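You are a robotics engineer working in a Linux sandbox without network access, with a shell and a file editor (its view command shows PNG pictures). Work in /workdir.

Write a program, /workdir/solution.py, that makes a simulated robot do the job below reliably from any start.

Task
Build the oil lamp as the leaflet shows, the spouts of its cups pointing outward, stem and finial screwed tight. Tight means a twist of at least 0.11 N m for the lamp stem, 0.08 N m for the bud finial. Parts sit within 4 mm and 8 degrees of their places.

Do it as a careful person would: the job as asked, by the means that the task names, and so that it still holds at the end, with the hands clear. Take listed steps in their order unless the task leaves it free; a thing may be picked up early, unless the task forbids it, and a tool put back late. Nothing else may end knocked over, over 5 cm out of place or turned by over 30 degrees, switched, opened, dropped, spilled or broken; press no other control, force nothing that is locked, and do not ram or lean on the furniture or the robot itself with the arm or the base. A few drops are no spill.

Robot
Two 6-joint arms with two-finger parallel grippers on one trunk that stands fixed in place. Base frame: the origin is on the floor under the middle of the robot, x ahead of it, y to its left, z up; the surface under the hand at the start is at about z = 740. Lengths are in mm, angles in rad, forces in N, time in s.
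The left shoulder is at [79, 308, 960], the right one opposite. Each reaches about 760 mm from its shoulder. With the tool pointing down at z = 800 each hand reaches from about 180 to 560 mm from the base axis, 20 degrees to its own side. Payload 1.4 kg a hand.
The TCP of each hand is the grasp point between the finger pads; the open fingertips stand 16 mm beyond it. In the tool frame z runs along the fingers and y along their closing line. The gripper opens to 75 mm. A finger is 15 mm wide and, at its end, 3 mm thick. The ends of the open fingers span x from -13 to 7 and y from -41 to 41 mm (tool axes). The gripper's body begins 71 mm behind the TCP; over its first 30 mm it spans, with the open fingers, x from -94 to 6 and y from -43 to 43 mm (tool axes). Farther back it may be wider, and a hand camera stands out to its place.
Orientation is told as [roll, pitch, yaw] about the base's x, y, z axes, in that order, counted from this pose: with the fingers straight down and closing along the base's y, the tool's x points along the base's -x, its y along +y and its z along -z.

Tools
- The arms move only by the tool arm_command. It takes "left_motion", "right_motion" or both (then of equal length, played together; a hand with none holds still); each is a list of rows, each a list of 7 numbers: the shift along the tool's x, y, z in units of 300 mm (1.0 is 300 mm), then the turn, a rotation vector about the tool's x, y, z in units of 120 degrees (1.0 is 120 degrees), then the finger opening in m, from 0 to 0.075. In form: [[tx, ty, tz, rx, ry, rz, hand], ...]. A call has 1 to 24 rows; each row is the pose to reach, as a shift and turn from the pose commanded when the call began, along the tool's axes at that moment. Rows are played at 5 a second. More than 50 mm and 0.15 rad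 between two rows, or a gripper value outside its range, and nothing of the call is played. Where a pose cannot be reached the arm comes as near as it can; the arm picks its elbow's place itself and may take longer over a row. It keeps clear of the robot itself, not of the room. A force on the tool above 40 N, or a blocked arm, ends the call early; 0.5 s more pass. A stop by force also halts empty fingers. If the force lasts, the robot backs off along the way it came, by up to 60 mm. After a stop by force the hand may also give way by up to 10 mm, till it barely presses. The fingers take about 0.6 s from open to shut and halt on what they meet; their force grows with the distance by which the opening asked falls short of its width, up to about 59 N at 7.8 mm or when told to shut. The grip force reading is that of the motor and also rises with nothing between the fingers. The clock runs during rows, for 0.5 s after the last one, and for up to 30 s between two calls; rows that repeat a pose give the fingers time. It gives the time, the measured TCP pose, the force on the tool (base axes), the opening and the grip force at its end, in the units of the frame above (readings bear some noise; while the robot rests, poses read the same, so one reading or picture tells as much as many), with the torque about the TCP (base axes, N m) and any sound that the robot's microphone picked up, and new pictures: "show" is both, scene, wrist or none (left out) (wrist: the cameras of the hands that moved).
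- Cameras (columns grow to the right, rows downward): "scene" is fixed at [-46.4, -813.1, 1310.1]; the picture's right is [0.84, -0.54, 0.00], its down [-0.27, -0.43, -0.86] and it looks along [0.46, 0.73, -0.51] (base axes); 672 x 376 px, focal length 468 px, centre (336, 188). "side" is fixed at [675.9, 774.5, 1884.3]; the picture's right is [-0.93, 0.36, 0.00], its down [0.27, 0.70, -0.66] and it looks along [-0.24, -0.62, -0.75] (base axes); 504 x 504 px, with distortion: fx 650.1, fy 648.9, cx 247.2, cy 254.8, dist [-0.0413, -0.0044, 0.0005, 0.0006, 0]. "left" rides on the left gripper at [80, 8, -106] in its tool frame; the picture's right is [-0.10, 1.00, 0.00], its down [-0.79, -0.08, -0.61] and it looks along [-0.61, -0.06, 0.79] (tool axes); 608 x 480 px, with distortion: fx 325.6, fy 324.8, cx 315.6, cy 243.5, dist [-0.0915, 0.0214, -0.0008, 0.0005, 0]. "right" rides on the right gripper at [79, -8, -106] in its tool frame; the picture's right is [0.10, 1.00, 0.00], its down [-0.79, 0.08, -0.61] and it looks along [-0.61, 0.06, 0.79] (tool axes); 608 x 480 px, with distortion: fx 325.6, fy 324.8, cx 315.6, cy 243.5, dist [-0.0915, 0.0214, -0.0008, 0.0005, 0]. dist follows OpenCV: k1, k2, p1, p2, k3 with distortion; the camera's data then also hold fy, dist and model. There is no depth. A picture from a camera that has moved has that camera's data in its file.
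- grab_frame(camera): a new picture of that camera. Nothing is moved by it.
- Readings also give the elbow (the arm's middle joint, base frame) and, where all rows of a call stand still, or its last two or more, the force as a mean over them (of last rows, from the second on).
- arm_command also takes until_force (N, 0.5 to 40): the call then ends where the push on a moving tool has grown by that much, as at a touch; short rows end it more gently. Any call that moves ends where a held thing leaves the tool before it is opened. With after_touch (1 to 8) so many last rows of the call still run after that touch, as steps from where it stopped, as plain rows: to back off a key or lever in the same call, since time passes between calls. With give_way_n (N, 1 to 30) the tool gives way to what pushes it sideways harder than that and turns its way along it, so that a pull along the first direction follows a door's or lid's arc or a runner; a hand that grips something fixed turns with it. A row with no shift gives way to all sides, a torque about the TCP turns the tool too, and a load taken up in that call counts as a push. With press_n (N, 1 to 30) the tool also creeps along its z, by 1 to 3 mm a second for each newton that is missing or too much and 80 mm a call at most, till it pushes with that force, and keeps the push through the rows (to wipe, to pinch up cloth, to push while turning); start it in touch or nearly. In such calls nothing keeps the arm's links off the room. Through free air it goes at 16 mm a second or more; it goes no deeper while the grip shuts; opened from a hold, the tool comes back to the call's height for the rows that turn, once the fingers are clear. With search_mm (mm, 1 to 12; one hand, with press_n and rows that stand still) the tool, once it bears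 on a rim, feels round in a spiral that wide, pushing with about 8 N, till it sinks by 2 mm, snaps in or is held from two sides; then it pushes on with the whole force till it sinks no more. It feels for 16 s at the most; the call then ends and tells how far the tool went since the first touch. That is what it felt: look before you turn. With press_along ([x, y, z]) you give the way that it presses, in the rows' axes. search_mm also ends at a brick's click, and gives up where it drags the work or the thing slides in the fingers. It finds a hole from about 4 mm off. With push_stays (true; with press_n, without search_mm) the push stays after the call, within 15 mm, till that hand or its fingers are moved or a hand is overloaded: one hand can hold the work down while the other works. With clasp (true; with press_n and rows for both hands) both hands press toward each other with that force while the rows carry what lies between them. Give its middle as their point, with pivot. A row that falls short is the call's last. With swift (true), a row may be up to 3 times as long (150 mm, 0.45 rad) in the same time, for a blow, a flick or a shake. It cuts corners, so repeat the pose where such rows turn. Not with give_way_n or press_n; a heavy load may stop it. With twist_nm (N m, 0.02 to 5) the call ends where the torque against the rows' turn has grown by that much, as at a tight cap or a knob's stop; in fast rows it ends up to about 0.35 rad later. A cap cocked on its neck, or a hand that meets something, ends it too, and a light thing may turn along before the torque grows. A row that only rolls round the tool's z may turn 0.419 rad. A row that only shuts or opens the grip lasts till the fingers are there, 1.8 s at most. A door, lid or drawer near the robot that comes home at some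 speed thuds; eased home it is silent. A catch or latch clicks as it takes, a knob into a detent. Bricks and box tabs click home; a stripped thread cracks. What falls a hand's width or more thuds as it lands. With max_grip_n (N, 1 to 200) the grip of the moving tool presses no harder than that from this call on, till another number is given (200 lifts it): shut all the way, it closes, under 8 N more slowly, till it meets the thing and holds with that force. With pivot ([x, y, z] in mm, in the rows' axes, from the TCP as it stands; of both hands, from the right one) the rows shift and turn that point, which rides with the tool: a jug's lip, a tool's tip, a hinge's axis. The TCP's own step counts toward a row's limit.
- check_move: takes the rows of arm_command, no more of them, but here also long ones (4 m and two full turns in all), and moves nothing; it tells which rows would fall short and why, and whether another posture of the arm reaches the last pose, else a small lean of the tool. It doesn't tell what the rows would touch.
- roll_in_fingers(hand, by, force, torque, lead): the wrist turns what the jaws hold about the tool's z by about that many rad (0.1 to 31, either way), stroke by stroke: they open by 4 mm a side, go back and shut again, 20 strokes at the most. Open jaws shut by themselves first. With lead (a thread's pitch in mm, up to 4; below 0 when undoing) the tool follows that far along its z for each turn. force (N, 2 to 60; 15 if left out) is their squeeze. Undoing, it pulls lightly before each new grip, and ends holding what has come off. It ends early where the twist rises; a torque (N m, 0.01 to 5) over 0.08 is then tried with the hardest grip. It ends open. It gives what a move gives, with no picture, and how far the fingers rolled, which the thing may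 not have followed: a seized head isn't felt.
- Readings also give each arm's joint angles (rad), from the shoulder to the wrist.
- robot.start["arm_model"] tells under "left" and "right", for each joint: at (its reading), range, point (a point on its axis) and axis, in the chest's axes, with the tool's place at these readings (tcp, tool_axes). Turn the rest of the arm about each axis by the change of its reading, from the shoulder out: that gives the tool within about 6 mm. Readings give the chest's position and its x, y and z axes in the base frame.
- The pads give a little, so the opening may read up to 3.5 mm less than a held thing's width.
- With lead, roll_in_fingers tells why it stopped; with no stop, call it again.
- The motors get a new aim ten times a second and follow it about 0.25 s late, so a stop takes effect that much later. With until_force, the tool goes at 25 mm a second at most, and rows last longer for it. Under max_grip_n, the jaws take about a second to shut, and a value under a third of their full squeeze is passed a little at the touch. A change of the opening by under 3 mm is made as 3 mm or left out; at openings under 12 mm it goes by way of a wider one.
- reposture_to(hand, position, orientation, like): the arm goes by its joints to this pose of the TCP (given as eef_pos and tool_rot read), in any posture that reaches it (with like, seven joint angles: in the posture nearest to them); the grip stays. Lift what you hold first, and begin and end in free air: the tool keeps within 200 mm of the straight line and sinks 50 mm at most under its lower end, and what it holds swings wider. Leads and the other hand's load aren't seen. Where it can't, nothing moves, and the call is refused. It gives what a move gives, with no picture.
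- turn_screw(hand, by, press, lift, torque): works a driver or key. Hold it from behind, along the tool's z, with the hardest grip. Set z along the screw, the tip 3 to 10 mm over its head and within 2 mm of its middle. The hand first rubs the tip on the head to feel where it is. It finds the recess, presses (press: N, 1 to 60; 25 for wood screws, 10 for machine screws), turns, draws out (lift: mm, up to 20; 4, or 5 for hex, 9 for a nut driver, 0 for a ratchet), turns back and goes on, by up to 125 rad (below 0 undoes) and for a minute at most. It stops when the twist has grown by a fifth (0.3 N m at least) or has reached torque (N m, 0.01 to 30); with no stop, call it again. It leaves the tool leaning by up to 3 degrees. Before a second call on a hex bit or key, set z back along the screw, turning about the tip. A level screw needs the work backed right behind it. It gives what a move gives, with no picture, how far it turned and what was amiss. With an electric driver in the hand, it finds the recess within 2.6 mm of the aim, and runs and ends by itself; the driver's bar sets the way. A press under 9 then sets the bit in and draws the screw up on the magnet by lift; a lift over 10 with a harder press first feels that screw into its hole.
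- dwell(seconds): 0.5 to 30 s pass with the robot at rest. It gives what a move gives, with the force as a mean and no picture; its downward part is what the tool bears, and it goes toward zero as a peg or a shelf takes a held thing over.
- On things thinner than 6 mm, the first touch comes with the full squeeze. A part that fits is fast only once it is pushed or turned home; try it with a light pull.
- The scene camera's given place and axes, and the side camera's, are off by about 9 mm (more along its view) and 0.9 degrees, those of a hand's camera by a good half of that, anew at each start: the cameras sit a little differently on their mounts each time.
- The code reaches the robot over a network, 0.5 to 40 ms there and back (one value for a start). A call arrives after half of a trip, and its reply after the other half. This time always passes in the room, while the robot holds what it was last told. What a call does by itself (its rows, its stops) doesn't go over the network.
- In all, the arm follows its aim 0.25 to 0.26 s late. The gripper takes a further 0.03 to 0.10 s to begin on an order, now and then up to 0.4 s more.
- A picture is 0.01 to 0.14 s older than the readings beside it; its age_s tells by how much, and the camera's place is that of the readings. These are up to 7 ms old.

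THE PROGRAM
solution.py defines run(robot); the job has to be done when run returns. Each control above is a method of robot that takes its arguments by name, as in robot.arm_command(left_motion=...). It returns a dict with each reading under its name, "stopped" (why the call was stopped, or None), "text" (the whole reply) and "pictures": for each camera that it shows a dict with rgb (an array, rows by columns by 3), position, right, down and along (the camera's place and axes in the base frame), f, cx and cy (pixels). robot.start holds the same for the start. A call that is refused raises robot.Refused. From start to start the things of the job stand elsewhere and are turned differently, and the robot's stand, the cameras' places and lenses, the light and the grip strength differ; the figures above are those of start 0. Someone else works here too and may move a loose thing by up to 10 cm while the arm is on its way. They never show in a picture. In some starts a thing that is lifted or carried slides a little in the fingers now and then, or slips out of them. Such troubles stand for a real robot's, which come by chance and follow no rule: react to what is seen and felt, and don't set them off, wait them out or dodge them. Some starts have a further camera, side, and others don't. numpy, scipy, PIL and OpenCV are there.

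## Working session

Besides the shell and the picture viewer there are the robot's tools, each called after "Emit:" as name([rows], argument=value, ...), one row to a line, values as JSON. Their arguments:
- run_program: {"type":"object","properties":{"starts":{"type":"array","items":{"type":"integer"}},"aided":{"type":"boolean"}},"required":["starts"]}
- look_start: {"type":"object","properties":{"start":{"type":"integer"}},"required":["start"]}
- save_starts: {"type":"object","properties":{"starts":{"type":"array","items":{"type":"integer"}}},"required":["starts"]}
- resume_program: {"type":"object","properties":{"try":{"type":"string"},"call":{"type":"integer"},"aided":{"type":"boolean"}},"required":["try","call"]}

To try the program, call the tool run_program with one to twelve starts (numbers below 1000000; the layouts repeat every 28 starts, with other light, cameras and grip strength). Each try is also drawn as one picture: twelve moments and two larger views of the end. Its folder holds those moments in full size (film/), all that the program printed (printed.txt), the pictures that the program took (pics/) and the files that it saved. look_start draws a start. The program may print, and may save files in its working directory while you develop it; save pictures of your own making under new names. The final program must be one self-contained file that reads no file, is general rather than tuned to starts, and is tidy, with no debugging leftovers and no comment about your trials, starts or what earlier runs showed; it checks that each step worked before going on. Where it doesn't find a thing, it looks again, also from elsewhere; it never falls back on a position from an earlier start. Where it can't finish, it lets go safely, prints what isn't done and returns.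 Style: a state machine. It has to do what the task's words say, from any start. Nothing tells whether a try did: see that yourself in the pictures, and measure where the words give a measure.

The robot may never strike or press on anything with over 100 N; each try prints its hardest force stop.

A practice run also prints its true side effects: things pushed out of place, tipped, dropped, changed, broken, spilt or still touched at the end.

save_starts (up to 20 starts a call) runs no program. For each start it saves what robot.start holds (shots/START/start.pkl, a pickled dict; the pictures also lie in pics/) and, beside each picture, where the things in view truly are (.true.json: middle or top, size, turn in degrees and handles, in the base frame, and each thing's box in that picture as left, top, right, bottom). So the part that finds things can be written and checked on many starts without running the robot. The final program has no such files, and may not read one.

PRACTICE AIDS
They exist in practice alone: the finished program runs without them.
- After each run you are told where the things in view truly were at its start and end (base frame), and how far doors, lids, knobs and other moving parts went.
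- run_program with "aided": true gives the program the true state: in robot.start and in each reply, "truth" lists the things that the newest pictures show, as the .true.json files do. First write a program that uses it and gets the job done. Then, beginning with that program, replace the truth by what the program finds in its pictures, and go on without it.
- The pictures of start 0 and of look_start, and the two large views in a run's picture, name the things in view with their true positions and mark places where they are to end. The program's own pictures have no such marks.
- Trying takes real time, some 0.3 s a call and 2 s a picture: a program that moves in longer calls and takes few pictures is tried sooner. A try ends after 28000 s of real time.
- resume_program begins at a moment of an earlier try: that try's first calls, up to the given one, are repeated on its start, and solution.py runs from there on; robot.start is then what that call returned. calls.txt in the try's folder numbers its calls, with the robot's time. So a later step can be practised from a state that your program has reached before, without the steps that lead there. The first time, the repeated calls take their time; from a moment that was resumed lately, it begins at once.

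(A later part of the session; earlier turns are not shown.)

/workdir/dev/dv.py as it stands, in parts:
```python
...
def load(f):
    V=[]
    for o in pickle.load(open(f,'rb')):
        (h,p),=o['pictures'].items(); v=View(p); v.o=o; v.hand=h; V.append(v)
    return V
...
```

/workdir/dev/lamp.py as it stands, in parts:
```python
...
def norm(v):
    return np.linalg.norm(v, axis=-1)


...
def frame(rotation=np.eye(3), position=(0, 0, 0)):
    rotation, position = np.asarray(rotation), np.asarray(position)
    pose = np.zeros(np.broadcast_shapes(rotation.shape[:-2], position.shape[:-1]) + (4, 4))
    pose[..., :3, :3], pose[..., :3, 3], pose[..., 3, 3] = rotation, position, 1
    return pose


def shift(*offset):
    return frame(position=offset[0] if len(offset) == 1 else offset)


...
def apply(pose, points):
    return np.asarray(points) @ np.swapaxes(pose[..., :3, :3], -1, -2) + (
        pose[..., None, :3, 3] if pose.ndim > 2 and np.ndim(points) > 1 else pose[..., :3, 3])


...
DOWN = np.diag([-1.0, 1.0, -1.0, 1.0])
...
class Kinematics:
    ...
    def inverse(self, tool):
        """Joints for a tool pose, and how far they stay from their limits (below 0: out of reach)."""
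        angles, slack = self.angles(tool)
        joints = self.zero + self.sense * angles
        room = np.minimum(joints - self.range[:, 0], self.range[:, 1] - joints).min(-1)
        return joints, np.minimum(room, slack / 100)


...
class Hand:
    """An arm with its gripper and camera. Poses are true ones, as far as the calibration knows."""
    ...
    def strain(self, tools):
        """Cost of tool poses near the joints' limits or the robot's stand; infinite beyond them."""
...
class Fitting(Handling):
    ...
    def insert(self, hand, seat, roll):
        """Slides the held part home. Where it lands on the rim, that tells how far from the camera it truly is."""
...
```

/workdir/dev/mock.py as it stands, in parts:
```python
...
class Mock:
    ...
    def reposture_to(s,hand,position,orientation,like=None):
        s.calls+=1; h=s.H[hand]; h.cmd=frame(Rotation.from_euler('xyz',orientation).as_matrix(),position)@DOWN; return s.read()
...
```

```bash
cd /workdir && cat src/50_bench.py src/55_looking.py
```

```text
# ---------------------------------------------------------------------------------------------
# What stands where, and how a hand keeps clear of it
# ---------------------------------------------------------------------------------------------

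BOARD_HALF = np.array([160.0, 370.0])
LEAFLET_WIDTH, LEAFLET_LEAN = 430.0, 24 * DEG
RACK = Shape([block(-13, 13, 101, 0, 36)], brass=False), shift(0, 250, 0)
BOARD_EDGE = np.concatenate([np.linspace(a, b, 150) for a, b in zip(*(
    np.roll(rectangle(-BOARD_HALF[0] - 2, BOARD_HALF[0] + 2, BOARD_HALF[1] + 2, 0), k, 0) for k in (0, 1)))])
RACK_SEATS = [shift(-1, 166 + 42 * k, 36) @ turn(2 * DEG * Y) for k in range(5)]


class Part:
    """A part with its pose: in the base frame while it is loose, in the lamp's once it has a seat."""

    def __init__(self, kind, pose, merit=0.0):
        self.kind, self.pose, self.merit = kind, pose, merit
        self.seat, self.tight = None, False

    @property
    def middle(self):
        return apply(self.pose, self.kind.shape.centre)


class Bench:
    """The board with its rack, the leaflet, the lamp and the loose parts."""

    def __init__(self):
        self.board = self.lamp = self.leaflet = self.site = None
        self.fitted, self.loose = [], []

    def turned(self, angle):
        """The bench as it would be with the lamp turned."""
        other = copy.copy(self)
        other.lamp = Part(BASES, self.lamp.pose @ spin(angle))
        return other

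    def on_board(self, points, margin=0):
        return (abs(apply(inv(self.board), points)[..., :2]) < BOARD_HALF - margin).all(-1)

    def floor(self, points):
        return BOARD if self.board is None else np.where(self.on_board(points, -2), BOARD, TABLE)

    def grounding(self, part):
        """The shift that lays a loose part on its floor: by this much the arm's calibration errs at that place."""
        points = apply(part.pose, part.kind.shape.points)
        sunk = (self.floor(points) - points[:, 2]).max()
        return shift(0, 0, sunk if -4 < sunk < 10 else 0)

    def pose_of(self, part):
        return self.lamp.pose @ part.pose if part in self.fitted else part.pose

    def fitted_of(self, kind):
        return {part.seat: part for part in self.fitted if part.kind is kind}

    def free_seats(self, kind):
        return [seat for seat in range(kind.count) if seat not in self.fitted_of(kind)]

    def bearer(self, kind, seat):
        """The arm that bears a cup's seat."""
        return self.fitted_of(ARMS).get(seat) if kind is CUPS else None

    def seat_pose(self, kind, seat):
        arm = self.bearer(kind, seat)
        return self.lamp.pose @ (arm.pose @ ON_PEG if arm else kind.seats[seat])

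    def lamp_body(self, *without):
        return [(BASE, np.eye(4))] + [(part.kind.shape, part.pose) for part in self.fitted if part not in without]

    def lamp_shapes(self, *without):
        shown = self.lamp and self.lamp not in without
        return [(shape, self.lamp.pose @ pose) for shape, pose in self.lamp_body(*without)] if shown else []

    def furniture(self):
        rack = [] if self.board is None else [(RACK[0], self.board @ RACK[1])]
        return rack + [self.leaflet] * bool(self.leaflet)

    def shapes(self, *without):
        return self.furniture() + self.lamp_shapes(*without) + [
            (part.kind.shape, part.pose) for part in self.loose if part not in without]

    def reserved(self):
        """Shapes that fill the lamp's way to its site, and the room that it will take there."""
        way = np.linspace(self.site, self.lamp.pose[:3, 3], int(norm(self.site - self.lamp.pose[:3, 3]) / 35) + 1, endpoint=False)
        return [(CROWN, shift(self.site))] + [(BASE, shift(spot)) for spot in way]

    def obstacles(self, *without, later=False):
        shapes = self.shapes(*without) + (self.reserved() if later else [])
        edge = np.zeros((1, 3)) if self.board is None else apply(self.board, BOARD_EDGE)
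        return Obstacles(np.concatenate([edge, *(apply(pose, shape.skin) for shape, pose in shapes)]), self.floor)


class Obstacles:
    def __init__(self, points, floor):
        self.tree, self.floor = cKDTree(points), floor

    def clearance(self, poses, balls, enough=25):
        """Least gap between balls that ride with each pose and anything else."""
        centres = apply(poses.reshape(-1, 4, 4), balls[:, :3])
        gaps = centres[..., 2] - self.floor(centres)
        for group in (balls[:, 3] < 12, balls[:, 3] >= 12):
            if group.any():
                near = self.tree.query(centres[:, group], distance_upper_bound=balls[group, 3].max() + enough)[0]
                gaps[:, group] = np.minimum(gaps[:, group], near)
        return np.minimum((gaps - balls[:, 3]).min(1), enough).reshape(poses.shape[:-2])


def hand_balls(hand):
    """Balls that fill a hand and the part that it holds."""
    balls = gripper_balls(hand.reading("opening") if hand.part else max(hand.asked, hand.reading("opening")))
    if hand.part:
        load = hand.part.kind.balls
        balls = np.r_[balls, np.c_[apply(hand.held, load[:, :3]), load[:, 3]]]
    return balls


def effort(hand, tools, openings, obstacles, lift=30):
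    """Cost of working at these tool poses, which are reached from behind and left upward."""
    shape = tools.shape[:-2]
    tools, openings = tools.reshape(-1, 4, 4), np.broadcast_to(np.minimum(openings, OPEN), shape).ravel()
    slant = abs(tools[:, 2, 1])
    costs = np.where(hand.calibrated & (slant < 0.45) & (tools[:, 2, 2] < -0.5), (slant / 0.2) ** 2, np.inf)
    for poses, weight in ((tools, 1), (tools @ shift(0, 0, -40), 0.3), (shift(0, 0, lift) @ tools, 0.3)):
        left = np.isfinite(costs)
        if left.any():
            costs[left] += weight * hand.strain(poses[left])
    for opening in np.unique(openings):
        balls = gripper_balls(opening)
        tips, fingers, body = balls[:, 2] >= -10, (balls[:, 2] < -10) & (balls[:, 2] > -70), balls[:, 2] <= -70
        for poses, group, least, wanted in ((tools, tips, -3, 3), (tools, fingers, -2, 10), (tools, body, 3, 22),
                                            (tools @ shift(0, 0, -36), slice(None), -1, 10),
                                            (shift(0, 0, 34) @ tools, slice(None), -1, 10)):
            left = np.isfinite(costs) & (openings == opening)
            if left.any():
                gaps = obstacles.clearance(poses[left], balls[group], wanted)
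                costs[left] += np.where(gaps > least, 2 * (1 - gaps / wanted) ** 2, np.inf)
    return costs.reshape(shape)


def blindness(eyes, target, obstacles):
    """Cost of camera places whose view of a low point is blocked."""
    points = target + np.linspace(0.1, 0.9, 25)[:, None] * (eyes[..., None, :] - target)
    gaps = obstacles.tree.query(points, distance_upper_bound=14)[0]
    gaps = np.where(points[..., 2] > target[2] + 30, gaps, 14).min(-1).clip(max=14)
    return np.where(gaps > 4, 4 * (1 - gaps / 14) ** 2, np.inf)


def waypoints(hand, pose, scattered):
    """Tool poses near a pose: raised and drawn in, and so many scattered at random."""
    inward = unit((hand.shoulder - pose[:3, 3]) * [1, 1, 0])
    plain = [up * Z + back * inward for up in (0, 25, 55, 100, 150, 210) for back in (0, 50, 110, 180, -60)][1:]
    steps = (RNG.normal(size=(scattered, 6)) + [0, 0, 0.7, 0, 0, 0]) * np.geomspace(15, 130, scattered)[:, None]
    return np.r_[shift(np.array(plain)) @ pose, shift(steps[:, :3]) @ pose @ turn(0.003 * steps[:, 3:])]


def route(hand, goal, obstacles):
    """Joint angles that lead to a tool pose round the obstacles, and the pace that suits their clearance."""
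    balls = hand_balls(hand)
    ends = np.array([hand.tool, goal])
    at_ends = obstacles.clearance(ends, balls)

    def clear(tools):
        away = norm(apply(tools, balls[::12, :3])[:, None] - apply(ends, balls[::12, :3])).max(-1)
        wanted = np.minimum(margin, (at_ends - 2 + margin / 88 * away).min(1))
        return (np.isfinite(hand.strain(tools)) | (away.min(1) < 25)) & (obstacles.clearance(tools, balls) >= wanted)

    for margin, scattered, pace in ((22, 0, 40), (12, 40, 22), (5, 80, 10)):
        vias = np.concatenate([waypoints(hand, end, scattered) for end in ends])
        nodes = hand.joints_for(np.r_[ends, vias[np.isfinite(hand.strain(vias)) & clear(vias)]])[0]
        lengths = norm((nodes[:, None] - nodes) * [400, 400, 300, 150, 100, 30]) + 30
        free = functools.cache(lambda a, b: clear(hand.tool_at(np.linspace(nodes[a], nodes[b], int(lengths[a, b] / 12) + 1))).all())
        for _ in range(500):
            onward, path = dijkstra(lengths, indices=1, return_predecessors=True)[1], [0]
            while onward[path[-1]] >= 0:
                path.append(onward[path[-1]])
            blocked = next((leg for leg in zip(path, path[1:]) if not free(*leg)), None)
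            if not blocked:
                break
            lengths[blocked] = lengths[blocked[::-1]] = np.inf
        if path[-1] == 1 and not blocked:
            if margin < 22: note("route", None, [], margin, len(path), _)  #DEV
            return nodes[np.repeat(path, 2)[2:-1]], pace
    __import__("pickle").dump((hand.name, hand.errors, ends, balls, obstacles.tree.data), open("noway.pkl", "wb"))  #DEV
    raise OutOfReach("no free way for the arm")


# ---------------------------------------------------------------------------------------------
# Finding things
# ---------------------------------------------------------------------------------------------

SEEN, PLAIN = 0.4, 0.55
CLOSE = 310.0
DIRECTIONS = spin(ROLLS[::2])


def upright_freedom(pose, middle, shifts, turns):
    """Likely small steps of a body along and round the base's axes."""
    return freedom(shifts, turns, shift(middle) @ frame(pose[:3, :3].T))


def turn_merits(view, shape, poses, others):
    """How well each of several turns of a nearly round shape agrees with the picture."""
    contours = [Contour(view, shape, pose, others) for pose in poses]
    return np.array([(agreement(*contour.edges(4), 0, 1.3) - 0.3).sum() if len(contour) else 0 for contour in contours])


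def find_board(views, lamp):
    """Pose of the board, from the felt that the views show; the lamp's place refines it where the two agree."""
    foot = standing(lamp)[:3, 3]
    felt = np.concatenate([view.ground_of(blob, BOARD) for view in views for blob in blobs(view.materials.felt, 3000)])
    felt = thinned(felt[norm(felt - foot) < 520], 4)
    angles = heading(foot) + np.arange(-45, 45, 0.25) * DEG
    angle = angles[np.diff(np.percentile(toward(angles) @ felt[::5].T, [0.5, 99.5], axis=1), axis=0).argmin()]
    askew = wrap(lamp[2] - angle, SLOTS[1])
    axes = spin(angle + askew * (abs(askew) < 3 * DEG))
    low, high = np.percentile(apply(inv(axes), felt)[:, :2], [0.3, 99.7], axis=0)
    free = np.maximum(BOARD_HALF - (high - low) / 2, 0) + 10
    middle = np.clip(apply(inv(axes), foot)[:2] - [10, 0], (low + high) / 2 - free, (low + high) / 2 + free)
    return axes @ shift(*middle, BOARD)


def find_leaflet(views, board):
    """The leaflet as (shape, pose): a sheet that leans back from the line where its paper meets the table."""
    paper = []
    for view in views:
        for blob in blobs(view.materials.white, 500):
            points = apply(inv(board), view.ground_of(blob, TABLE))
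            points = thinned(points[(abs(points[:, :2] - [290, 0]) < [170, 450]).all(1)], 8)
            paper += [points] * (len(points) > 60)
    if not paper:
        return None
    paper = thinned(np.concatenate(paper), 4)
    turns = spin(np.arange(-40, 41) * DEG)
    depths = turns[:, :3, 0] @ paper.T
    fronts = np.percentile(depths, 0.4, axis=1)
    best = (depths < fronts[:, None] + 20).sum(1).argmax()
    along = (paper @ turns[best, :3, 1])[depths[best] < fronts[best] + 20]
    low, high = np.percentile(along, [1, 99])
    half = max(high - low, 2 * LEAFLET_WIDTH - (high - low) - 30) / 2 + 8
    edge = np.linspace([0, -half, 0], [0, half, 0], 12)
    sheet = loft([np.r_[edge[::-1], edge + 2 * X] + z * Z for z in np.linspace(0, 360, 10)])
    return (Shape([sheet], brass=False),
            board @ turns[best] @ shift(fronts[best] - 2, (low + high) / 2, TABLE - BOARD) @ turn(LEAFLET_LEAN * Y))


class Looking:
    """Both hands at the bench. One works at a time, while the other waits at its side."""

    def __init__(self, robot):
        self.hands = [Hand(robot, "left"), Hand(robot, "right")]
        self.bench = Bench()
        self.away = set()
        self.views, self.sightings, self.fingers, self.places = [], [], [], []

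    def travel(self, hand, tool, hold=1):
        for other in self.hands:
            if other is not hand:
                self.park(other)
        self.away.discard(hand)
        hand.sync()
        hand.follow(*route(hand, tool, self.bench.obstacles()), hold=hold)
        self.check_grip(hand)

    def park(self, hand):
        if hand not in self.away:
            side = np.sign(hand.shoulder[1])
            hand.sync()
            pose = shift(hand.shoulder + [130, 215 * side, 1000]) @ spin(side * 55 * DEG) @ DOWN
            hand.follow(*route(hand, pose, self.bench.obstacles()), hold=0)
            self.away.add(hand)

    def check_grip(self, hand):
        if hand.part and hand.reading("opening") < 0.5 * hand.width:
            raise Interrupted(f"the {hand.part.kind.name} has slipped out of the fingers")

    def look_from(self, hand, tool):
        """A view from this tool pose, or from as near to it as the arm gets."""
        hand.asked = 0 if hand.part else OPEN
        with contextlib.suppress(OutOfReach):
            self.travel(hand, tool)
        view = hand.look()
        view.blockers += [(hand.part.kind.shape, view.tool @ hand.held)] if hand.part else []
        return view

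    def outlooks(self, hand, targets, ranges, yaws, pitches, lowest=875):
        """Tool poses in free air from which the camera sees one of the targets."""
        targets = np.reshape(targets, (-1, 1, 1, 1, 3))
        azimuth = heading(targets - hand.shoulder)
        turns = turn(-toward(azimuth + np.pi / 2) * np.reshape(pitches, (-1, 1)) * DEG) @ spin(
            azimuth + np.reshape(yaws, (-1, 1)) * DEG) @ DOWN
        camera = turns @ hand.mount()
        ray = unit(camera[..., :3, 2] - 0.3 * camera[..., :3, 1])
        tools = (shift(targets - camera[..., :3, 3] - ray * np.reshape(ranges, (-1, 1, 1, 1))) @ turns).reshape(-1, 4, 4)
        tools = tools[(tools[:, 2, 3] > lowest) & (hand.strain(tools) < 1.5)]
        return tools[self.bench.obstacles().clearance(tools, (hand_balls(hand) if hand.part else gripper_balls(OPEN))[::2], 40) > 35]

    # The lamp, which also serves to calibrate the arms

    def spot_lamp(self, view):
        """Best match of the lamp anywhere in a view."""
        body, materials = self.bench.lamp_body(), view.materials
        points = np.concatenate([apply(pose, shape.skin) for shape, pose in body])
        uneven = any(len(self.bench.fitted_of(kind)) % 5 for kind in (ARMS, CUPS))
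< truncated lines 305-346 >
...nformation, freedom(0.3, 0.2 * DEG))))
                self.places = calibrate(self.hands, self.sightings, self.fingers, self.places)
            hand.locate(view)

    def overlook(self, hand, target, ranges=(330, 380, 430)):
        """A view of a place from well above it, if the hand has one."""
        tools = self.outlooks(hand, target, ranges, (-60, -30, 0, 30, 60), (0, 12, 24, 36), 930)
        return self.look_from(hand, tools[np.argmin(hand.strain(tools) + lean_of(tools @ DOWN))]) if len(tools) else None

    def find_lamp(self, hand=None):
        """Looks from ever wider round the front of the robot till the lamp shows; gives the hand that saw it."""
        spots = [(450, -60), (450, 60), (400, -330), (400, 330), (600, -200), (600, 200), (250, -560), (250, 560)]
        for x, y in ([self.bench.lamp.pose[:2, 3]] if self.bench.lamp else []) + spots:
            view = self.overlook(hand or self.hands[int(y < 0)], (x, y, BOARD))
            if not view:
                continue
            self.see_fingers(view)
            self.views.append(view)
            found = self.spot_lamp(view)
            note("lamp?", view, [(shape, found.pose @ M) for shape, M in self.bench.lamp_body() if found.pose is not None], found.score, found.count)  #DEV
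            if found.score > 0.45:
                self.bench.lamp = Part(BASES, standing(place_of(found.pose)))
                return view.hand
        raise Interrupted("the lamp's base is nowhere to be seen")

    def sight_base(self, hand, view, sure):
        """Adds a view of the base to the calibration."""
        lamp = self.bench.lamp
        found = fit(view, BASE, lamp.pose, freedom(3.5, 0.015, shift(0, 0, 50)), searches=2)
        if not sure or found.score < 0.45:
            found = max(found, self.spot_lamp(view), key=lambda each: each.score)
        note("base", view, [(BASE, found.pose)], hand.name, found.score, found.count, step_of(inv(lamp.pose) @ found.pose))  #DEV
        if found.score > 0.45 and found.count > 120:
            twist = heading((inv(lamp.pose) @ found.pose)[:3, 0])
            unturn = spin(wrap(twist, SLOTS[1]) - twist)
            pose, axes = found.pose @ unturn, np.kron(np.eye(2), unturn[:3, :3])
            if norm(pose[:2, 3] - lamp.pose[:2, 3]) > (15 if sure else 30 + 0.12 * norm((pose - view.pose)[:3, 3])):
                self.places.append(place_of(pose))
            white = whitening(axes.T @ found.information @ axes, freedom(0.5, 0.15 * DEG, inv(pose) @ view.tool))
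            self.sightings.append((hand, len(self.places) - 1, view.joints, inv(view.pose) @ pose, white))
            self.places = calibrate(self.hands, self.sightings, self.fingers, self.places)
            lamp.pose = standing(self.places[-1])

    def calibrate_hand(self, hand, count):
        """Looks at the base in postures that differ as much as they can."""
        tried = [sighting[2] for sighting in self.sightings if sighting[0] is hand]
        for _ in range(count + 4):
            seen = sum(sighting[0] is hand for sighting in self.sightings)
            if seen >= count:
                break
            tools = self.outlooks(hand, apply(self.bench.lamp.pose, 45 * Z), (200, 240, 290, 350, 430, 520),
                                  np.arange(-100, 101, 20), (-12, 0, 12, 24, 36), 905)
            if not len(tools):
                break
            joints = hand.joints_for(tools)[0]
            novelty = norm((joints[:, None] - (tried or [hand.joints + 9])) * [1.5, 1, 1, 1, 1, 0.5]).min(1)
            distance = norm((tools @ hand.mount())[:, :3, 3] - self.bench.lamp.middle)
            merit = np.minimum(novelty, 1.2) - distance / 330 - 0.1 * norm(joints - hand.joints) - 0.2 * hand.strain(tools)
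            view = self.look_from(hand, tools[merit.argmax()])
            tried.append(view.joints)
            self.see_fingers(view)
            self.sight_base(hand, view, seen >= 3)
            self.views.append(view)
        hand.calibrated = seen >= 4
        note("errors", None, [], hand.name, hand.errors[:6].tolist() and (hand.errors[:6] / DEG).round(2).tolist(), hand.errors[6:12], (hand.errors[12:] / DEG), self.places[-1] / [1, 1, DEG])  #DEV

    # The board and the loose parts

    def map_furniture(self):
        views = [view for view in self.views if view.hand.calibrated]
        for view in views:
            view.hand.locate(view)
        self.bench.board = find_board(views, self.places[0])
        self.bench.leaflet = find_leaflet(views, self.bench.board)
        note("board", None, [], step_of(self.bench.board), self.bench.leaflet and step_of(self.bench.leaflet[1]))  #DEV

    def missing(self, kind):
        known = self.bench.fitted + self.bench.loose + [hand.part for hand in self.hands if hand.part]
        return kind.count - sum(part.kind is kind for part in known)

    def judge(self, view, kind, guess, others, doubt=3.0, tilt=0.03):
        """Fits a part; its merit tells how well its edges and its metal show."""
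        modes = upright_freedom(guess, kind.shape.centre, [doubt, doubt, 3], [tilt, tilt, max(tilt, 0.12)])
        found = fit(view, kind.shape, guess, modes, others, 2)
        if kind is CUPS and found.score > SEEN - 0.1:
            turns = found.pose @ spin(ROLLS)
            found = fit(view, CUP, turns[turn_merits(view, CUP, turns, others).argmax()], modes / 3, others, 0)
        points = apply(found.pose, kind.shape.skin)
        shown = view.sample(~view.materials.hidden, points).mean()
        metal = view.sample(view.materials.metal, points).mean() / max(shown, 0.7)
        return Part(kind, found.pose, found.score * min(metal / 0.7, 1) * (found.count > 25))

    def retilt(self, view, part, others):
        """Where a short round part matches badly, tries whether it leans some other way at the same place."""
        kind = part.kind
        if part.merit > PLAIN or not len(kind.falls):
            return part
        fits = [fit(view, kind.shape, guess, upright_freedom(guess, kind.shape.centre, 4, 0.15), others, 2)
                for guess in shift(part.middle - apply(LEANS, kind.shape.centre)) @ LEANS]
        fits.sort(key=lambda each: -each.score)
        other = max((self.judge(view, kind, each.pose, others, 2) for each in fits[:4]), key=lambda each: each.merit)
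        note("retilt", view, [(kind.shape, other.pose)], kind.name, part.merit, other.merit, other.middle, lean_of(other.pose) / DEG, heading(other.pose[:3, 2]) / DEG)  #DEV
        return other if other.merit > part.merit + 0.05 else part

    def recognise(self, view, blob, unknown, others, any_way):
        """The part that explains a blob best; any_way also tries turns in which it could not rest on its own."""
        materials, guesses = view.materials, []
        blob = binary_fill_holes(blob) & (blob | ~materials.felt)
        evidence = np.where(blob, 1, np.where(materials.felt, -1, -0.5) * ~unknown).astype(np.float32)
        spot = np.median(view.ground_of(blob, BOARD + 12, 1), 0)
        spot[2] = self.bench.floor(spot)
        for kind in LEAFLET_ORDER:
            if self.bench.free_seats(kind):
                turns = (spin(ROLLS[::1 + (kind is CUPS)])[:, None] @ np.r_[kind.rests, kind.falls]).reshape(-1, 4, 4)
                if any_way and self.missing(kind) > 0:
                    turns = np.r_[turns, frame(Rotation.random(1200 if kind is ARMS else 250, 1).as_matrix())]
                elif not any_way:
                    turns = turns[lean_of(turns) < 130 * DEG]
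                if kind.round:
                    turns = turns[np.unique(np.round(8 * turns[:, :3, 2]), axis=0, return_index=True)[1]]
                poses, merits = overlay(view, kind.shape.fine_skin, 2, kind.resting(turns, spot), evidence, blob)
                merits *= np.where(lean_of(poses) > 130 * DEG, 0.9, 1)
                guesses += [(merits[k], kind, poses[k]) for k in np.argsort(-merits)[:12 if any_way else 3]]
        guesses.sort(key=lambda guess: -guess[0])
        best, most = None, -np.inf
        for cover, kind, pose in guesses[:20 if any_way else 7]:
            if cover > 0.6 * guesses[0][0] and norm(apply(pose, kind.shape.centre) - spot) < 90:
                level = (self.bench.floor(apply(pose, kind.shape.skin)) == spot[2]).all()
                for tilt in (0.03,) if level and not any_way else (0.03, 0.2):
                    part = self.judge(view, kind, pose, others, tilt=tilt)
                    mask = view.silhouette([(kind.shape, part.pose)])
                    merit = part.merit + 0.5 * (evidence * mask).sum() / blob.sum() - 0.1 * tilt
                    points = apply(part.pose, kind.shape.skin)
                    afloat = abs((points[:, 2] - self.bench.floor(points)).min())
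                    merit -= 0.12 * (lean_of(part.pose) > 130 * DEG) + 0.012 * max(afloat - 3, 0)
                    if merit > most:
                        best, most = part, merit
        return best and self.retilt(view, best, others)

    def enlist(self, part):
        """Adds a loose part to the known ones; of too many of a kind the least sure is dropped."""
        loose = self.bench.loose
        loose.append(part)
        if self.missing(part.kind) < 0:
            loose.remove(min((other for other in loose if other.kind is part.kind), key=lambda other: other.merit))

    def scan(self, view, any_way=False):
        """Brings the loose parts up to date with a view; gives the masks of what it hides and of unexplained metal."""
        bench, materials, eye = self.bench, view.materials, view.pose[:3, 3]
        hidden = materials.hidden | grown(view.silhouette(bench.lamp_shapes() + bench.furniture()), 4)
        for part in list(bench.loose):
            points = apply(part.pose, part.kind.shape.skin)
            shown = view.sample(~hidden, points).mean()
            if shown > 0.5 and view.sample(grown(materials.metal, 3) & ~hidden, points).mean() < 0.35 * shown:
                note("gone", view, [(part.kind.shape, part.pose)], part.kind.name, part.middle)  #DEV
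                bench.loose.remove(part)
        for seat in bench.board @ RACK_SEATS if self.missing(ARMS) > 0 else []:
            middle = apply(seat, ARM.centre)
            if norm(middle - eye) < CLOSE + 40 and all(norm(part.middle - middle) > 18 for part in bench.loose):
                part = self.judge(view, ARMS, seat, bench.shapes(), 4)
                note("rack", view, [(ARM, part.pose)], part.merit, step_of(inv(seat) @ part.pose))  #DEV
                if part.merit > SEEN:
                    self.enlist(part)
        rest = grown(grown(materials.metal & ~hidden, -1), 1)
        for blob in blobs(rest, 60):
            for _ in range(3):
                known = grown(view.silhouette([(part.kind.shape, part.pose) for part in bench.loose]), 4)
                rest &= ~known
                piece = (blobs(blob & rest, 60) or [None])[0]
                if piece is None:
                    break
                spot = view.ground_of(piece, BOARD + 12, 1).mean(0)
                area = piece.sum() * (apply(inv(view.pose), spot)[2] / view.focal[0]) ** 2
                beside = any(norm(part.middle - spot) < part.kind.shape.radius + 4 for part in bench.loose)
                if area < (260 if beside else 110) or not self.in_region(spot):
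                    rest &= ~piece
                    continue
                cut = np.pad(materials.hidden[2:-2, 2:-2], 2, constant_values=True)[grown(piece, 3) & ~piece].mean()
                if norm(spot - eye) > CLOSE or cut > 0.15:
                    break
                part = self.recognise(view, piece, hidden | known, bench.shapes(), any_way)
                if part: note("part", view, [(part.kind.shape, part.pose)], part.kind.name, part.merit, part.middle, lean_of(part.pose) / DEG, heading(part.pose[:3, 0]) / DEG, area)  #DEV
                if not part or part.merit < SEEN:
                    break
                self.enlist(part)
        return hidden, rest

    def in_region(self, points):
        local = apply(inv(self.bench.board), points)
        return (abs(local[..., :2] - [50, 0]) < [240, 480]).all(-1)

    def explore(self, near=None, looks=24):
        """Looks over the bench, first round a given place, till all parts are known."""
        cells = apply(self.bench.board, np.mgrid[-175:286:15, -470:471:15, 12:13].reshape(3, -1).T)
        doubts = np.ones(len(cells)) if near is None else 0.05 + 20 * np.exp(-(norm((cells - near)[:, :2]) / 90) ** 2)
        tries, metal = np.zeros(len(cells)), np.zeros(len(cells), bool)
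        targets = apply(self.bench.board, np.mgrid[-130:231:90, -420:421:105, 12:13].reshape(3, -1).T)
        choices = [(hand, tool) for hand in self.hands if hand.calibrated
                   for tool in self.outlooks(hand, targets, (215, 260, 330), (-70, -25, 25, 70), (-8, 8, 24))]
        sides = np.array([self.hands.index(hand) for hand, _ in choices])
        seen = apply(inv(np.array([tool @ hand.mount() for hand, tool in choices])), cells).astype(np.float32)
        across, down, distances = abs(seen[..., 0] / seen[..., 2]), seen[..., 1] / seen[..., 2], norm(seen)
        shows = (seen[..., 2] > 0) & (down > -0.66) & (across < 0.8) & ((down < -0.25) | (down < 0.2) & (across < 0.2))
        lamp = cKDTree(np.concatenate([apply(pose, shape.skin) for shape, pose in self.bench.lamp_shapes()])[::3])
        behind = np.flatnonzero(norm((cells - self.bench.lamp.middle)[:, :2]) < 190)
        eyes = np.array([(tool @ hand.mount())[:3, 3] for hand, tool in choices])[:, None]
        for part in (0.15, 0.25, 0.35):
            shows[:, behind] &= lamp.query(cells[behind] + part * (eyes - cells[behind]), distance_upper_bound=16)[0] > 16
        for _ in range(looks):
            if not any(self.missing(kind) > 0 for kind in LEAFLET_ORDER):
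                break
            sharp = np.clip((CLOSE - 15 - distances) / 50, 0, 1.5)
            gains = (shows * np.where(metal, sharp, 0.4 * (distances < 450) + 0.4 * sharp)) @ doubts
            gains *= np.where([hand in self.away for hand in self.hands], 0.4, 1)[sides]
            best = gains.argmax()
            if gains[best] < 0.3:
                break
            view = self.look_from(*choices[best])
            if near is None:
                self.views.append(view)
                self.map_furniture()
            hidden, rest = self.scan(view, (tries[shows[best] & metal] >= 2).any())
            shown = view.sample(~hidden, cells) & (distances[best] < 450)
            found = view.sample(grown(rest, 5), cells)
            tries += shows[best]
            metal = found | metal & ~shown
            doubts = np.where(found, 40 * 0.4 ** tries, np.where(shown, 0, np.where(shows[best], 0.3, 1) * doubts))
            shows[best] = False
            note("explored", view, self.bench.shapes(), choices[best][0].name, gains[best], doubts.sum(), metal.sum(), [self.missing(kind) for kind in LEAFLET_ORDER])  #DEV
```

```bash
cd /workdir && tail -20 runs/043_start93/calls.txt; ls runs/043_start93; cat tmp/devsol.py; cat src/15_dev.py
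```

```text
34 47.9 s arm_command
35 48.1 s grab_frame
36 48.2 s grab_frame
37 50.3 s arm_command
38 50.5 s grab_frame
39 50.6 s grab_frame
40 56.8 s arm_command
41 57.0 s grab_frame
42 59.4 s arm_command
43 59.5 s grab_frame
44 59.7 s grab_frame
45 65.6 s arm_command
46 65.8 s grab_frame
47 66.0 s grab_frame
48 69.1 s arm_command
49 69.2 s grab_frame
50 69.4 s grab_frame
51 74.3 s arm_command
52 74.5 s grab_frame
53 74.7 s grab_frame
calls.txt
film
film.png
moves.pkl
notes.pkl
out.txt
pics
printed.txt
solution.py
import sys,traceback; sys.path.insert(0,'/workdir/dev')
from ex import *
def run(robot):
    sys.stdout=open('out.txt','w',buffering=1); t0=time.time(); b=None
    try: b=Builder(robot); b.run()
    except Exception: print(traceback.format_exc())
    print('REAL',time.time()-t0)
    if robot.start.get('truth') is not None: verdict(robot)
NOTES = []  #DEV
def note(tag, view, items, *values):  #DEV
    import pickle, time  #DEV
    np.set_printoptions(precision=2, suppress=True, linewidth=200)  #DEV
    def text(v):  #DEV
        if isinstance(v, np.ndarray) and v.shape == (6,): return f"{v[:3]}{v[3:] / DEG}".replace("  ", " ")  #DEV
        return f"{v:.2f}" if isinstance(v, (float, np.floating)) else str([int(x) for x in v]) if isinstance(v, list) and v and isinstance(v[0], np.integer) else str(v)  #DEV
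    mark = ""  #DEV
    if view is not None:  #DEV
        mark = f"#{len(NOTES)}"; NOTES.append(0)  #DEV
        names = {id(v): k for k, v in globals().items() if isinstance(v, Shape)}  #DEV
        pic = dict(jpg=cv2.imencode(".jpg", view.rgb, [cv2.IMWRITE_JPEG_QUALITY, 97, cv2.IMWRITE_JPEG_SAMPLING_FACTOR, cv2.IMWRITE_JPEG_SAMPLING_FACTOR_444])[1], f=view.focal[0], fy=view.focal[1], cx=view.middle[0] + .5, cy=view.middle[1] + .5, dist=view.dist, right=view.given[:3, 0], down=view.given[:3, 1], along=view.given[:3, 2], position=view.given[:3, 3])  #DEV
        with open("notes.pkl", "ab") as f: pickle.dump(dict(tag=tag, pic=pic, pose=view.pose, tool=view.tool, joints=view.joints, opening=view.opening, items=[(names.get(id(s)), M) for s, M in items]), f)  #DEV
    print(f"{time.process_time():.0f}s {tag}{mark}", *map(text, values))  #DEV
```

```bash
cd /workdir && cp solution.py tmp/devsol_bak.py && cat > solution.py <<'E'
import numpy as np
def run(robot):
    s=robot.start
    print({k:v for k,v in s.items() if k not in('pictures','arm_model','truth','text')})
    print(s.get('text'))
    for hand in ('left',):
        for d in ([0,0,0],[0,0,10],[0,0,30],[10,0,10],[20,0,30]):
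            for like in (True,False):
                try:
                    kw=dict(like=list(s[hand+'_joint angles'])) if like else {}
                    r=robot.reposture_to(hand=hand,position=list(np.array(s[hand+'_eef_pos'])+d),orientation=list(s[hand+'_tool_rot']),**kw)
                    print(d,like,'ok',r[hand+'_eef_pos'],r[hand+'_joint angles'],r['stopped'])
                    return
                except robot.Refused as e: print(d,like,e)
E
sed -n 95,150p src/55_looking.py
```

```text
        with contextlib.suppress(OutOfReach):
            self.travel(hand, tool)
        view = hand.look()
        view.blockers += [(hand.part.kind.shape, view.tool @ hand.held)] if hand.part else []
        return view

    def outlooks(self, hand, targets, ranges, yaws, pitches, lowest=875):
        """Tool poses in free air from which the camera sees one of the targets."""
        targets = np.reshape(targets, (-1, 1, 1, 1, 3))
        azimuth = heading(targets - hand.shoulder)
        turns = turn(-toward(azimuth + np.pi / 2) * np.reshape(pitches, (-1, 1)) * DEG) @ spin(
            azimuth + np.reshape(yaws, (-1, 1)) * DEG) @ DOWN
        camera = turns @ hand.mount()
        ray = unit(camera[..., :3, 2] - 0.3 * camera[..., :3, 1])
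        tools = (shift(targets - camera[..., :3, 3] - ray * np.reshape(ranges, (-1, 1, 1, 1))) @ turns).reshape(-1, 4, 4)
        tools = tools[(tools[:, 2, 3] > lowest) & (hand.strain(tools) < 1.5)]
        return tools[self.bench.obstacles().clearance(tools, (hand_balls(hand) if hand.part else gripper_balls(OPEN))[::2], 40) > 35]

    # The lamp, which also serves to calibrate the arms

    def spot_lamp(self, view):
        """Best match of the lamp anywhere in a view."""
        body, materials = self.bench.lamp_body(), view.materials
        points = np.concatenate([apply(pose, shape.skin) for shape, pose in body])
        uneven = any(len(self.bench.fitted_of(kind)) % 5 for kind in (ARMS, CUPS))
        turns = np.arange(0, 360 if uneven else 72, 9 if self.bench.fitted else 24) * DEG
        best = Fit(None, 0, None, 0)
        for blob in blobs(grown(grown(materials.metal, -4), 4), 1500)[:4]:
            if materials.felt[grown(blob, 7) & ~grown(blob, 4)].mean() > 0.35:
                middle = view.ground_of(blob, BOARD + 30).mean(0)
                poses = standing(np.c_[np.tile(middle[:2], (len(turns), 1)), turns])
                evidence = np.where(blob, 1, -0.7 * ~(materials.metal | materials.hidden)).astype(np.float32)
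                for _ in range(2):
                    poses, merits = overlay(view, points, 4, poses, evidence, blob)
                for pose in poses[np.argsort(-merits)[:3]]:
                    nearer = np.r_[0.05 * apply(inv(pose), view.pose[:3, 3]), 0, 0, 0]
                    modes = np.c_[freedom(4, [0.06, 0.06, 0.15], shift(0, 0, 40)), nearer]
                    found = fit(view, body, pose, modes, searches=3)
                    if found.count > 120 and found.score > best.score:
                        best = found
        return best

    def see_lamp(self, view, doubt=2.0, turns=(0,)):
        """Corrects the lamp's pose, where it is about doubt mm off and has turned by about one of these degrees."""
        lamp, hand = self.bench.lamp, view.hand
        others = [(hand.part.kind.shape, view.tool @ hand.held)] if hand.part else []
        modes = freedom([doubt, doubt, 1], [0.004, 0.004, 0.012 * doubt], shift(0, 0, 70))
        found = max((fit(view, self.bench.lamp_body(), standing(place_of(lamp.pose) + angle * DEG * Z), modes, others,
                         1 + (doubt > 2)) for angle in turns), key=lambda each: each.score)
        self.lamp_score = found.score  #DEV
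        if doubt > 3 or found.score < SEEN: note("lamp", view, [(shape, found.pose @ M) for shape, M in self.bench.lamp_body()], found.score, found.count, step_of(inv(lamp.pose) @ found.pose))  #DEV
        if found.score < SEEN and doubt < 4:
            return self.see_lamp(view, 5, turns)
        unmoved = norm(apply(found.pose, 70 * Z) - apply(lamp.pose, 70 * Z)) < 2.5
        if found.score < SEEN - 0.1 - 0.07 * unmoved:
            raise Interrupted("the lamp is not where it was")
```

Emit:
resume_program(try="043_start93", call=51)

```text
start 93: the program ran to its end; ended at 75 s after 5 calls; force stops 0; side effects: none; picture: runs/044_start93/film.png
truly, at the start (base frame, mm): lamp arm middle [404.0, 334.0, 780.0], turned 0.0 degrees; oil cup middle [566.0, -27.0, 753.0], turned -39.0 degrees; lamp arm middle [404.0, 292.0, 780.0], turned 0.0 degrees; oil cup middle [545.0, -204.0, 753.0], turned -99.0 degrees; lamp arm middle [404.0, 250.0, 780.0], turned 0.0 degrees; oil cup middle [230.0, -381.0, 753.0], turned 169.0 degrees; lamp arm middle [404.0, 208.0, 780.0], turned 0.0 degrees; oil cup middle [480.0, -120.0, 762.0], turned -122.0 degrees; lamp arm middle [404.0, 166.0, 780.0], turned 0.0 degrees; oil cup middle [349.0, -343.0, 762.0], turned 66.0 degrees; locking collar middle [502.0, 332.0, 757.0], turned -5.0 degrees; top dish middle [485.0, -300.0, 761.0], turned -94.0 degrees; lamp stem middle [477.0, -19.0, 761.0], turned 39.0 degrees; bud finial middle [262.0, -237.0, 760.0], turned -106.0 degrees; oil lamp base middle [375.0, 0.0, 805.0], turned -90.0 degrees; red felt board middle [365.0, 0.0, 762.0], turned -90.0 degrees
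truly, at the end (base frame, mm): lamp arm middle [404.0, 334.0, 780.0], turned 0.0 degrees; oil cup middle [566.0, -27.0, 753.0], turned -39.0 degrees; lamp arm middle [404.0, 292.0, 780.0], turned 0.0 degrees; oil cup middle [545.0, -204.0, 753.0], turned -99.0 degrees; lamp arm middle [404.0, 250.0, 780.0], turned 0.0 degrees; oil cup middle [230.0, -381.0, 753.0], turned 169.0 degrees; lamp arm middle [404.0, 208.0, 780.0], turned 0.0 degrees; oil cup middle [480.0, -120.0, 762.0], turned -122.0 degrees; lamp arm middle [404.0, 166.0, 780.0], turned 0.0 degrees; oil cup middle [349.0, -343.0, 762.0], turned 66.0 degrees; locking collar middle [502.0, 332.0, 757.0], turned -5.0 degrees; top dish middle [485.0, -300.0, 761.0], turned -94.0 degrees; lamp stem middle [477.0, -19.0, 761.0], turned 39.0 degrees; bud finial middle [262.0, -237.0, 760.0], turned -106.0 degrees; oil lamp base middle [375.0, 0.0, 805.0], turned -90.0 degrees; red felt board middle [365.0, 0.0, 762.0], turned -90.0 degrees
{'stopped': None, 'time': 74.3, 'left_eef_pos': [222.5, -282.6, 895.5], 'left_tool_rot': [0.482, -0.176, -2.576], 'left_contact_force': [-2.4, 7.8, -1.5], 'left_moment': [-0.02, -0.06, 0.05], 'left_opening': 75.0, 'left_gripper_force': 0.1, 'left_joint angles': [1.372, 1.059, 0.0, 0.658, 0.915, 1.592, -1.168], 'left_elbow': [109.9, 54.9, 1089.1], 'left hand out of reach, approached as far as the arm can': 'row 9 (row 9: the arm would meet the other arm; short by 3.0 mm and 0.0 rad)', 'right_eef_pos': [195.1, -514.6, 1002.1], 'right_tool_rot': [0.025, -0.021, -1.003], 'right_contact_force': [1.4, -1.4, 0.4], 'right_moment': [-0.01, 0.01, 0.02], 'right_opening': 75.0, 'right_gripper_force': 0.1, 'right_joint angles': [-1.021, 0.08, 0.0, 1.651, 1.389, 1.546, -0.017], 'right_elbow':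 [81.1, -335.0, 1223.2], "left joints allow a turn about the tool's z of": [0.524, 0.0], 'chest position': [-0.1, 0.1, 960.0], 'chest axes': [[1.0, 0.0, 0.0001], [0.0, 1.0, 0.0], [-0.0001, 0.0, 1.0]]}
time: 74.3
left_eef_pos: [222.5, -282.6, 895.5]
left_tool_rot: [0.482, -0.176, -2.576]
left_contact_force: [-2.4, 7.8, -1.5]
left_moment: [-0.02, -0.06, 0.05]
left_opening: 75.0
left_gripper_force: 0.1
left_joint angles: [1.372, 1.059, 0.0, 0.658, 0.915, 1.592, -1.168]
left_elbow: [109.9, 54.9, 1089.1]
left hand out of reach, approached as far as the arm can: row 9 (row 9: the arm would meet the other arm; short by 3.0 mm and 0.0 rad)
right_eef_pos: [195.1, -514.6, 1002.1]
right_tool_rot: [0.025, -0.021, -1.003]
right_contact_force: [1.4, -1.4, 0.4]
right_moment: [-0.01, 0.01, 0.02]
right_opening: 75.0
right_gripper_force: 0.1
right_joint angles: [-1.021, 0.08, 0.0, 1.651, 1.389, 1.546, -0.017]
right_elbow: [81.1, -335.0, 1223.2]
left joints allow a turn about the tool's z of: [0.524, 0.0]
chest position: [-0.1, 0.1, 960.0]
chest axes: [[1.0, 0.0, 0.0001], [0.0, 1.0, 0.0], [-0.0001, 0.0, 1.0]]
[0, 0, 0] True it found no way there; nothing moved
[0, 0, 0] False it found no way there; nothing moved
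[0, 0, 10] True it found no way there; nothing moved
[0, 0, 10] False it found no way there; nothing moved
[0, 0, 30] True ok [223.4, -290.3, 946.4] [1.372, 1.108, 0.0, 0.384, 1.077, 1.592, -1.168] None
```

```bash
cd /workdir && cp tmp/devsol.py solution.py && cat dev/ex.py | head -60 && cat > tmp/t.py <<'E'
import sys,pickle; sys.path.insert(0,'dev')
from lamp import *
class R: pass
r=R(); r.start=pickle.load(open('shots/9/start.pkl','rb'))
h=Hand(r,'left'); o=Hand(r,'right')
T=frame(Rotation.from_euler('xyz',[0.482,-0.176,-2.576]).as_matrix(),[222.5,-282.6,895.5])@DOWN
np.set_printoptions(precision=2,suppress=True)
balls=apply(T, [[0, 0, 0], [-20, 0, -45], [-44, 0, -90], [-44, 0, -166], [-44, 0, -230], [87, 0, -116]])
print(balls, norm((balls-o.shoulder)[:,:2]), h.kinematics.inverse(T), h.strain(T))
print(h.kinematics.inverse(shift(0,0,30)@T), h.kinematics.range)
E
python tmp/t.py
```

```text
"helpers for aided experiments"
from dv import *
def P(p,yaw=0,tilt=0,az=None):
    az=yaw if az is None else az
    return shift(p)@turn(-tilt*DEG*toward(np.array((az+90)*DEG)))@spin(yaw*DEG)@DOWN
def tr(o,name): return [t for t in o.get('truth') or [] if name in t['name']]
def aim_at(h,target,dist,yaw,tilt,az=None):
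    R=P([0,0,0],yaw,tilt,az); c=R@h.mount()
    return shift(np.array(target)-c[:3,3]-dist*unit(c[:3,2]-0.25*c[:3,1]))@R
def goto(h,M,hold=2):
    q,r=h.joints_for(M)
    if r<0.0: raise Interrupted(f'unreachable {M[:3,3]}')
    h.sync(); h.follow(q[None],hold=hold)
def finger_fit(h,v):
    b=v.blockers; v.blockers=[]
    f=fit(v,b[0][0],v.tool,freedom([4,4,6],.6*DEG,h.mount()),searches=2); v.blockers=b
    return (h,inv(v.pose)@f.pose,whitening(f.information,freedom(.3,.2*DEG))),f.score
def base_pose(p): return shift(p[0],p[1],BOARD)@spin(p[2])
def fmt(M): s=step_of(M); return f'{s[:3]} {s[3:]/DEG}'
def quick_cal(h,place,n=10):
    S=[];F=[];places=[np.array(place,float)]; c=np.array([*place[:2],800]); az=heading(c-h.shoulder)/DEG; rng=np.random.default_rng(0); k=0
    while len(S)<n and k<300:
        k+=1; M=aim_at(h,c,rng.uniform(230,300),az+rng.uniform(-100,100),rng.uniform(-8,25),az+rng.uniform(-60,60))
        if h.joints_for(M)[1]<0.05 or M[2,3]<895: continue
        goto(h,M); v=h.look()
        if len(F)<3:
            f,sc=finger_fit(h,v); F.append(f); print('finger',sc,fmt(inv(h.given_mount)@inv(f[1])))
            places=calibrate([h],S,F,places); h.locate(v)
        g=base_pose(places[0]); w=1 if len(S)>2 else 3
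        f=fit(v,BASE,g,freedom(4*w,1*DEG*w,shift(0,0,50)),searches=2); print('base',f.score,f.count,fmt(inv(g)@f.pose))
        if f.score>0.4:
            S.append((h,0,v.joints,inv(v.pose)@f.pose,whitening(f.information,freedom(.5,.15*DEG,inv(f.pose)@v.tool))))
            t=time.time(); places=calibrate([h],S,F,places)
    print('errors',h.errors[:6]/DEG,h.errors[6:9],h.errors[9:]/DEG,places,time.time()-t)
    return places[0]
def setup(robot,cal,start=27):
    now=robot.start; robot.start=pickle.load(open(f'/workdir/shots/{start}/start.pkl','rb'))
    h=Hand(robot,'left'); h.other=Hand(robot,'right'); robot.start=now; h.reply=h.other.reply=now
    h.errors,p,_,_=pickle.load(open(cal,'rb')); h.aim=h.joints
    h.asked=h.reading('opening') if h.reading('gripper_force')<8 else 0
    return h,p
LOG=[]
def keep(v,tag,**kw):
    LOG.append(dict(tag=tag,pic=dict(rgb=v.rgb,f=v.focal[0],fy=v.focal[1],cx=v.middle[0]+.5,cy=v.middle[1]+.5,dist=v.dist,right=v.given[:3,0],down=v.given[:3,1],along=v.given[:3,2],position=v.given[:3,3]),pose=v.pose,tool=v.tool,opening=v.opening,**kw))
    pickle.dump(LOG,open('views.pkl','wb'))
def views(f):
    V=[]
    for d in pickle.load(open(f,'rb')):
        v=View(d['pic'],d['pose']); v.tool=d['tool']; v.opening=d['opening']; v.last_row=345; v.blockers=[(finger_shape(v.opening),v.tool)]; v.d=d; V.append(v)
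    return V
def settle(h,M,n=4,tol=0.7):
    for i in range(n):
        e=step_of(inv(M)@h.tool); print('   settle',e[:3],e[3:]/DEG)
        if norm(e[:3])<tol and norm(e[3:])<0.012: break
        if i==n-1: break
        d=h.joints_for(M)[0]-h.joints; off=h.aim-h.joints
        lead=np.where(abs(d)>0.003,np.where(off*np.sign(d)>0.8*h.DRAG,off,np.sign(d)*h.DRAG*0.9),off-d)
        h.play((h.joints+d+lead)[None],1)
def show(o,h,tag=''): print(tag,{k:v for k,v in o.items() if k not in('text','pictures','truth') and not k.startswith(('left','right','chest'))},'tool',h.tool[:3,3],'F',o['left_contact_force'],o['left_moment'],'open',o['left_opening'],o['left_gripper_force'])
class Rig:
[[ 222.5  -282.6   895.5 ]
 [ 200.59 -271.8   938.26]
 [ 175.36 -263.11  981.72]
 [ 166.43 -227.05 1048.02]
 [ 158.91 -196.68 1103.85]
 [ 281.19 -181.65  981.46]] [163.42 143.37 121.08 128.98 142.96 250.82] (array([ 1.37,  1.06,  0.65,  0.92,  1.59, -1.17]), np.float64(0.11060246548933549)) 0.3688935192106459
(array([ 1.37,  1.14,  0.38,  1.11,  1.59, -1.17]), np.float64(0.011771990331341157)) [[-2.58  3.02]
 [-1.54  2.06]
 [ 0.03  3.05]
 [-1.54  1.54]
 [ 0.03  3.11]
 [-2.06  2.06]]
```

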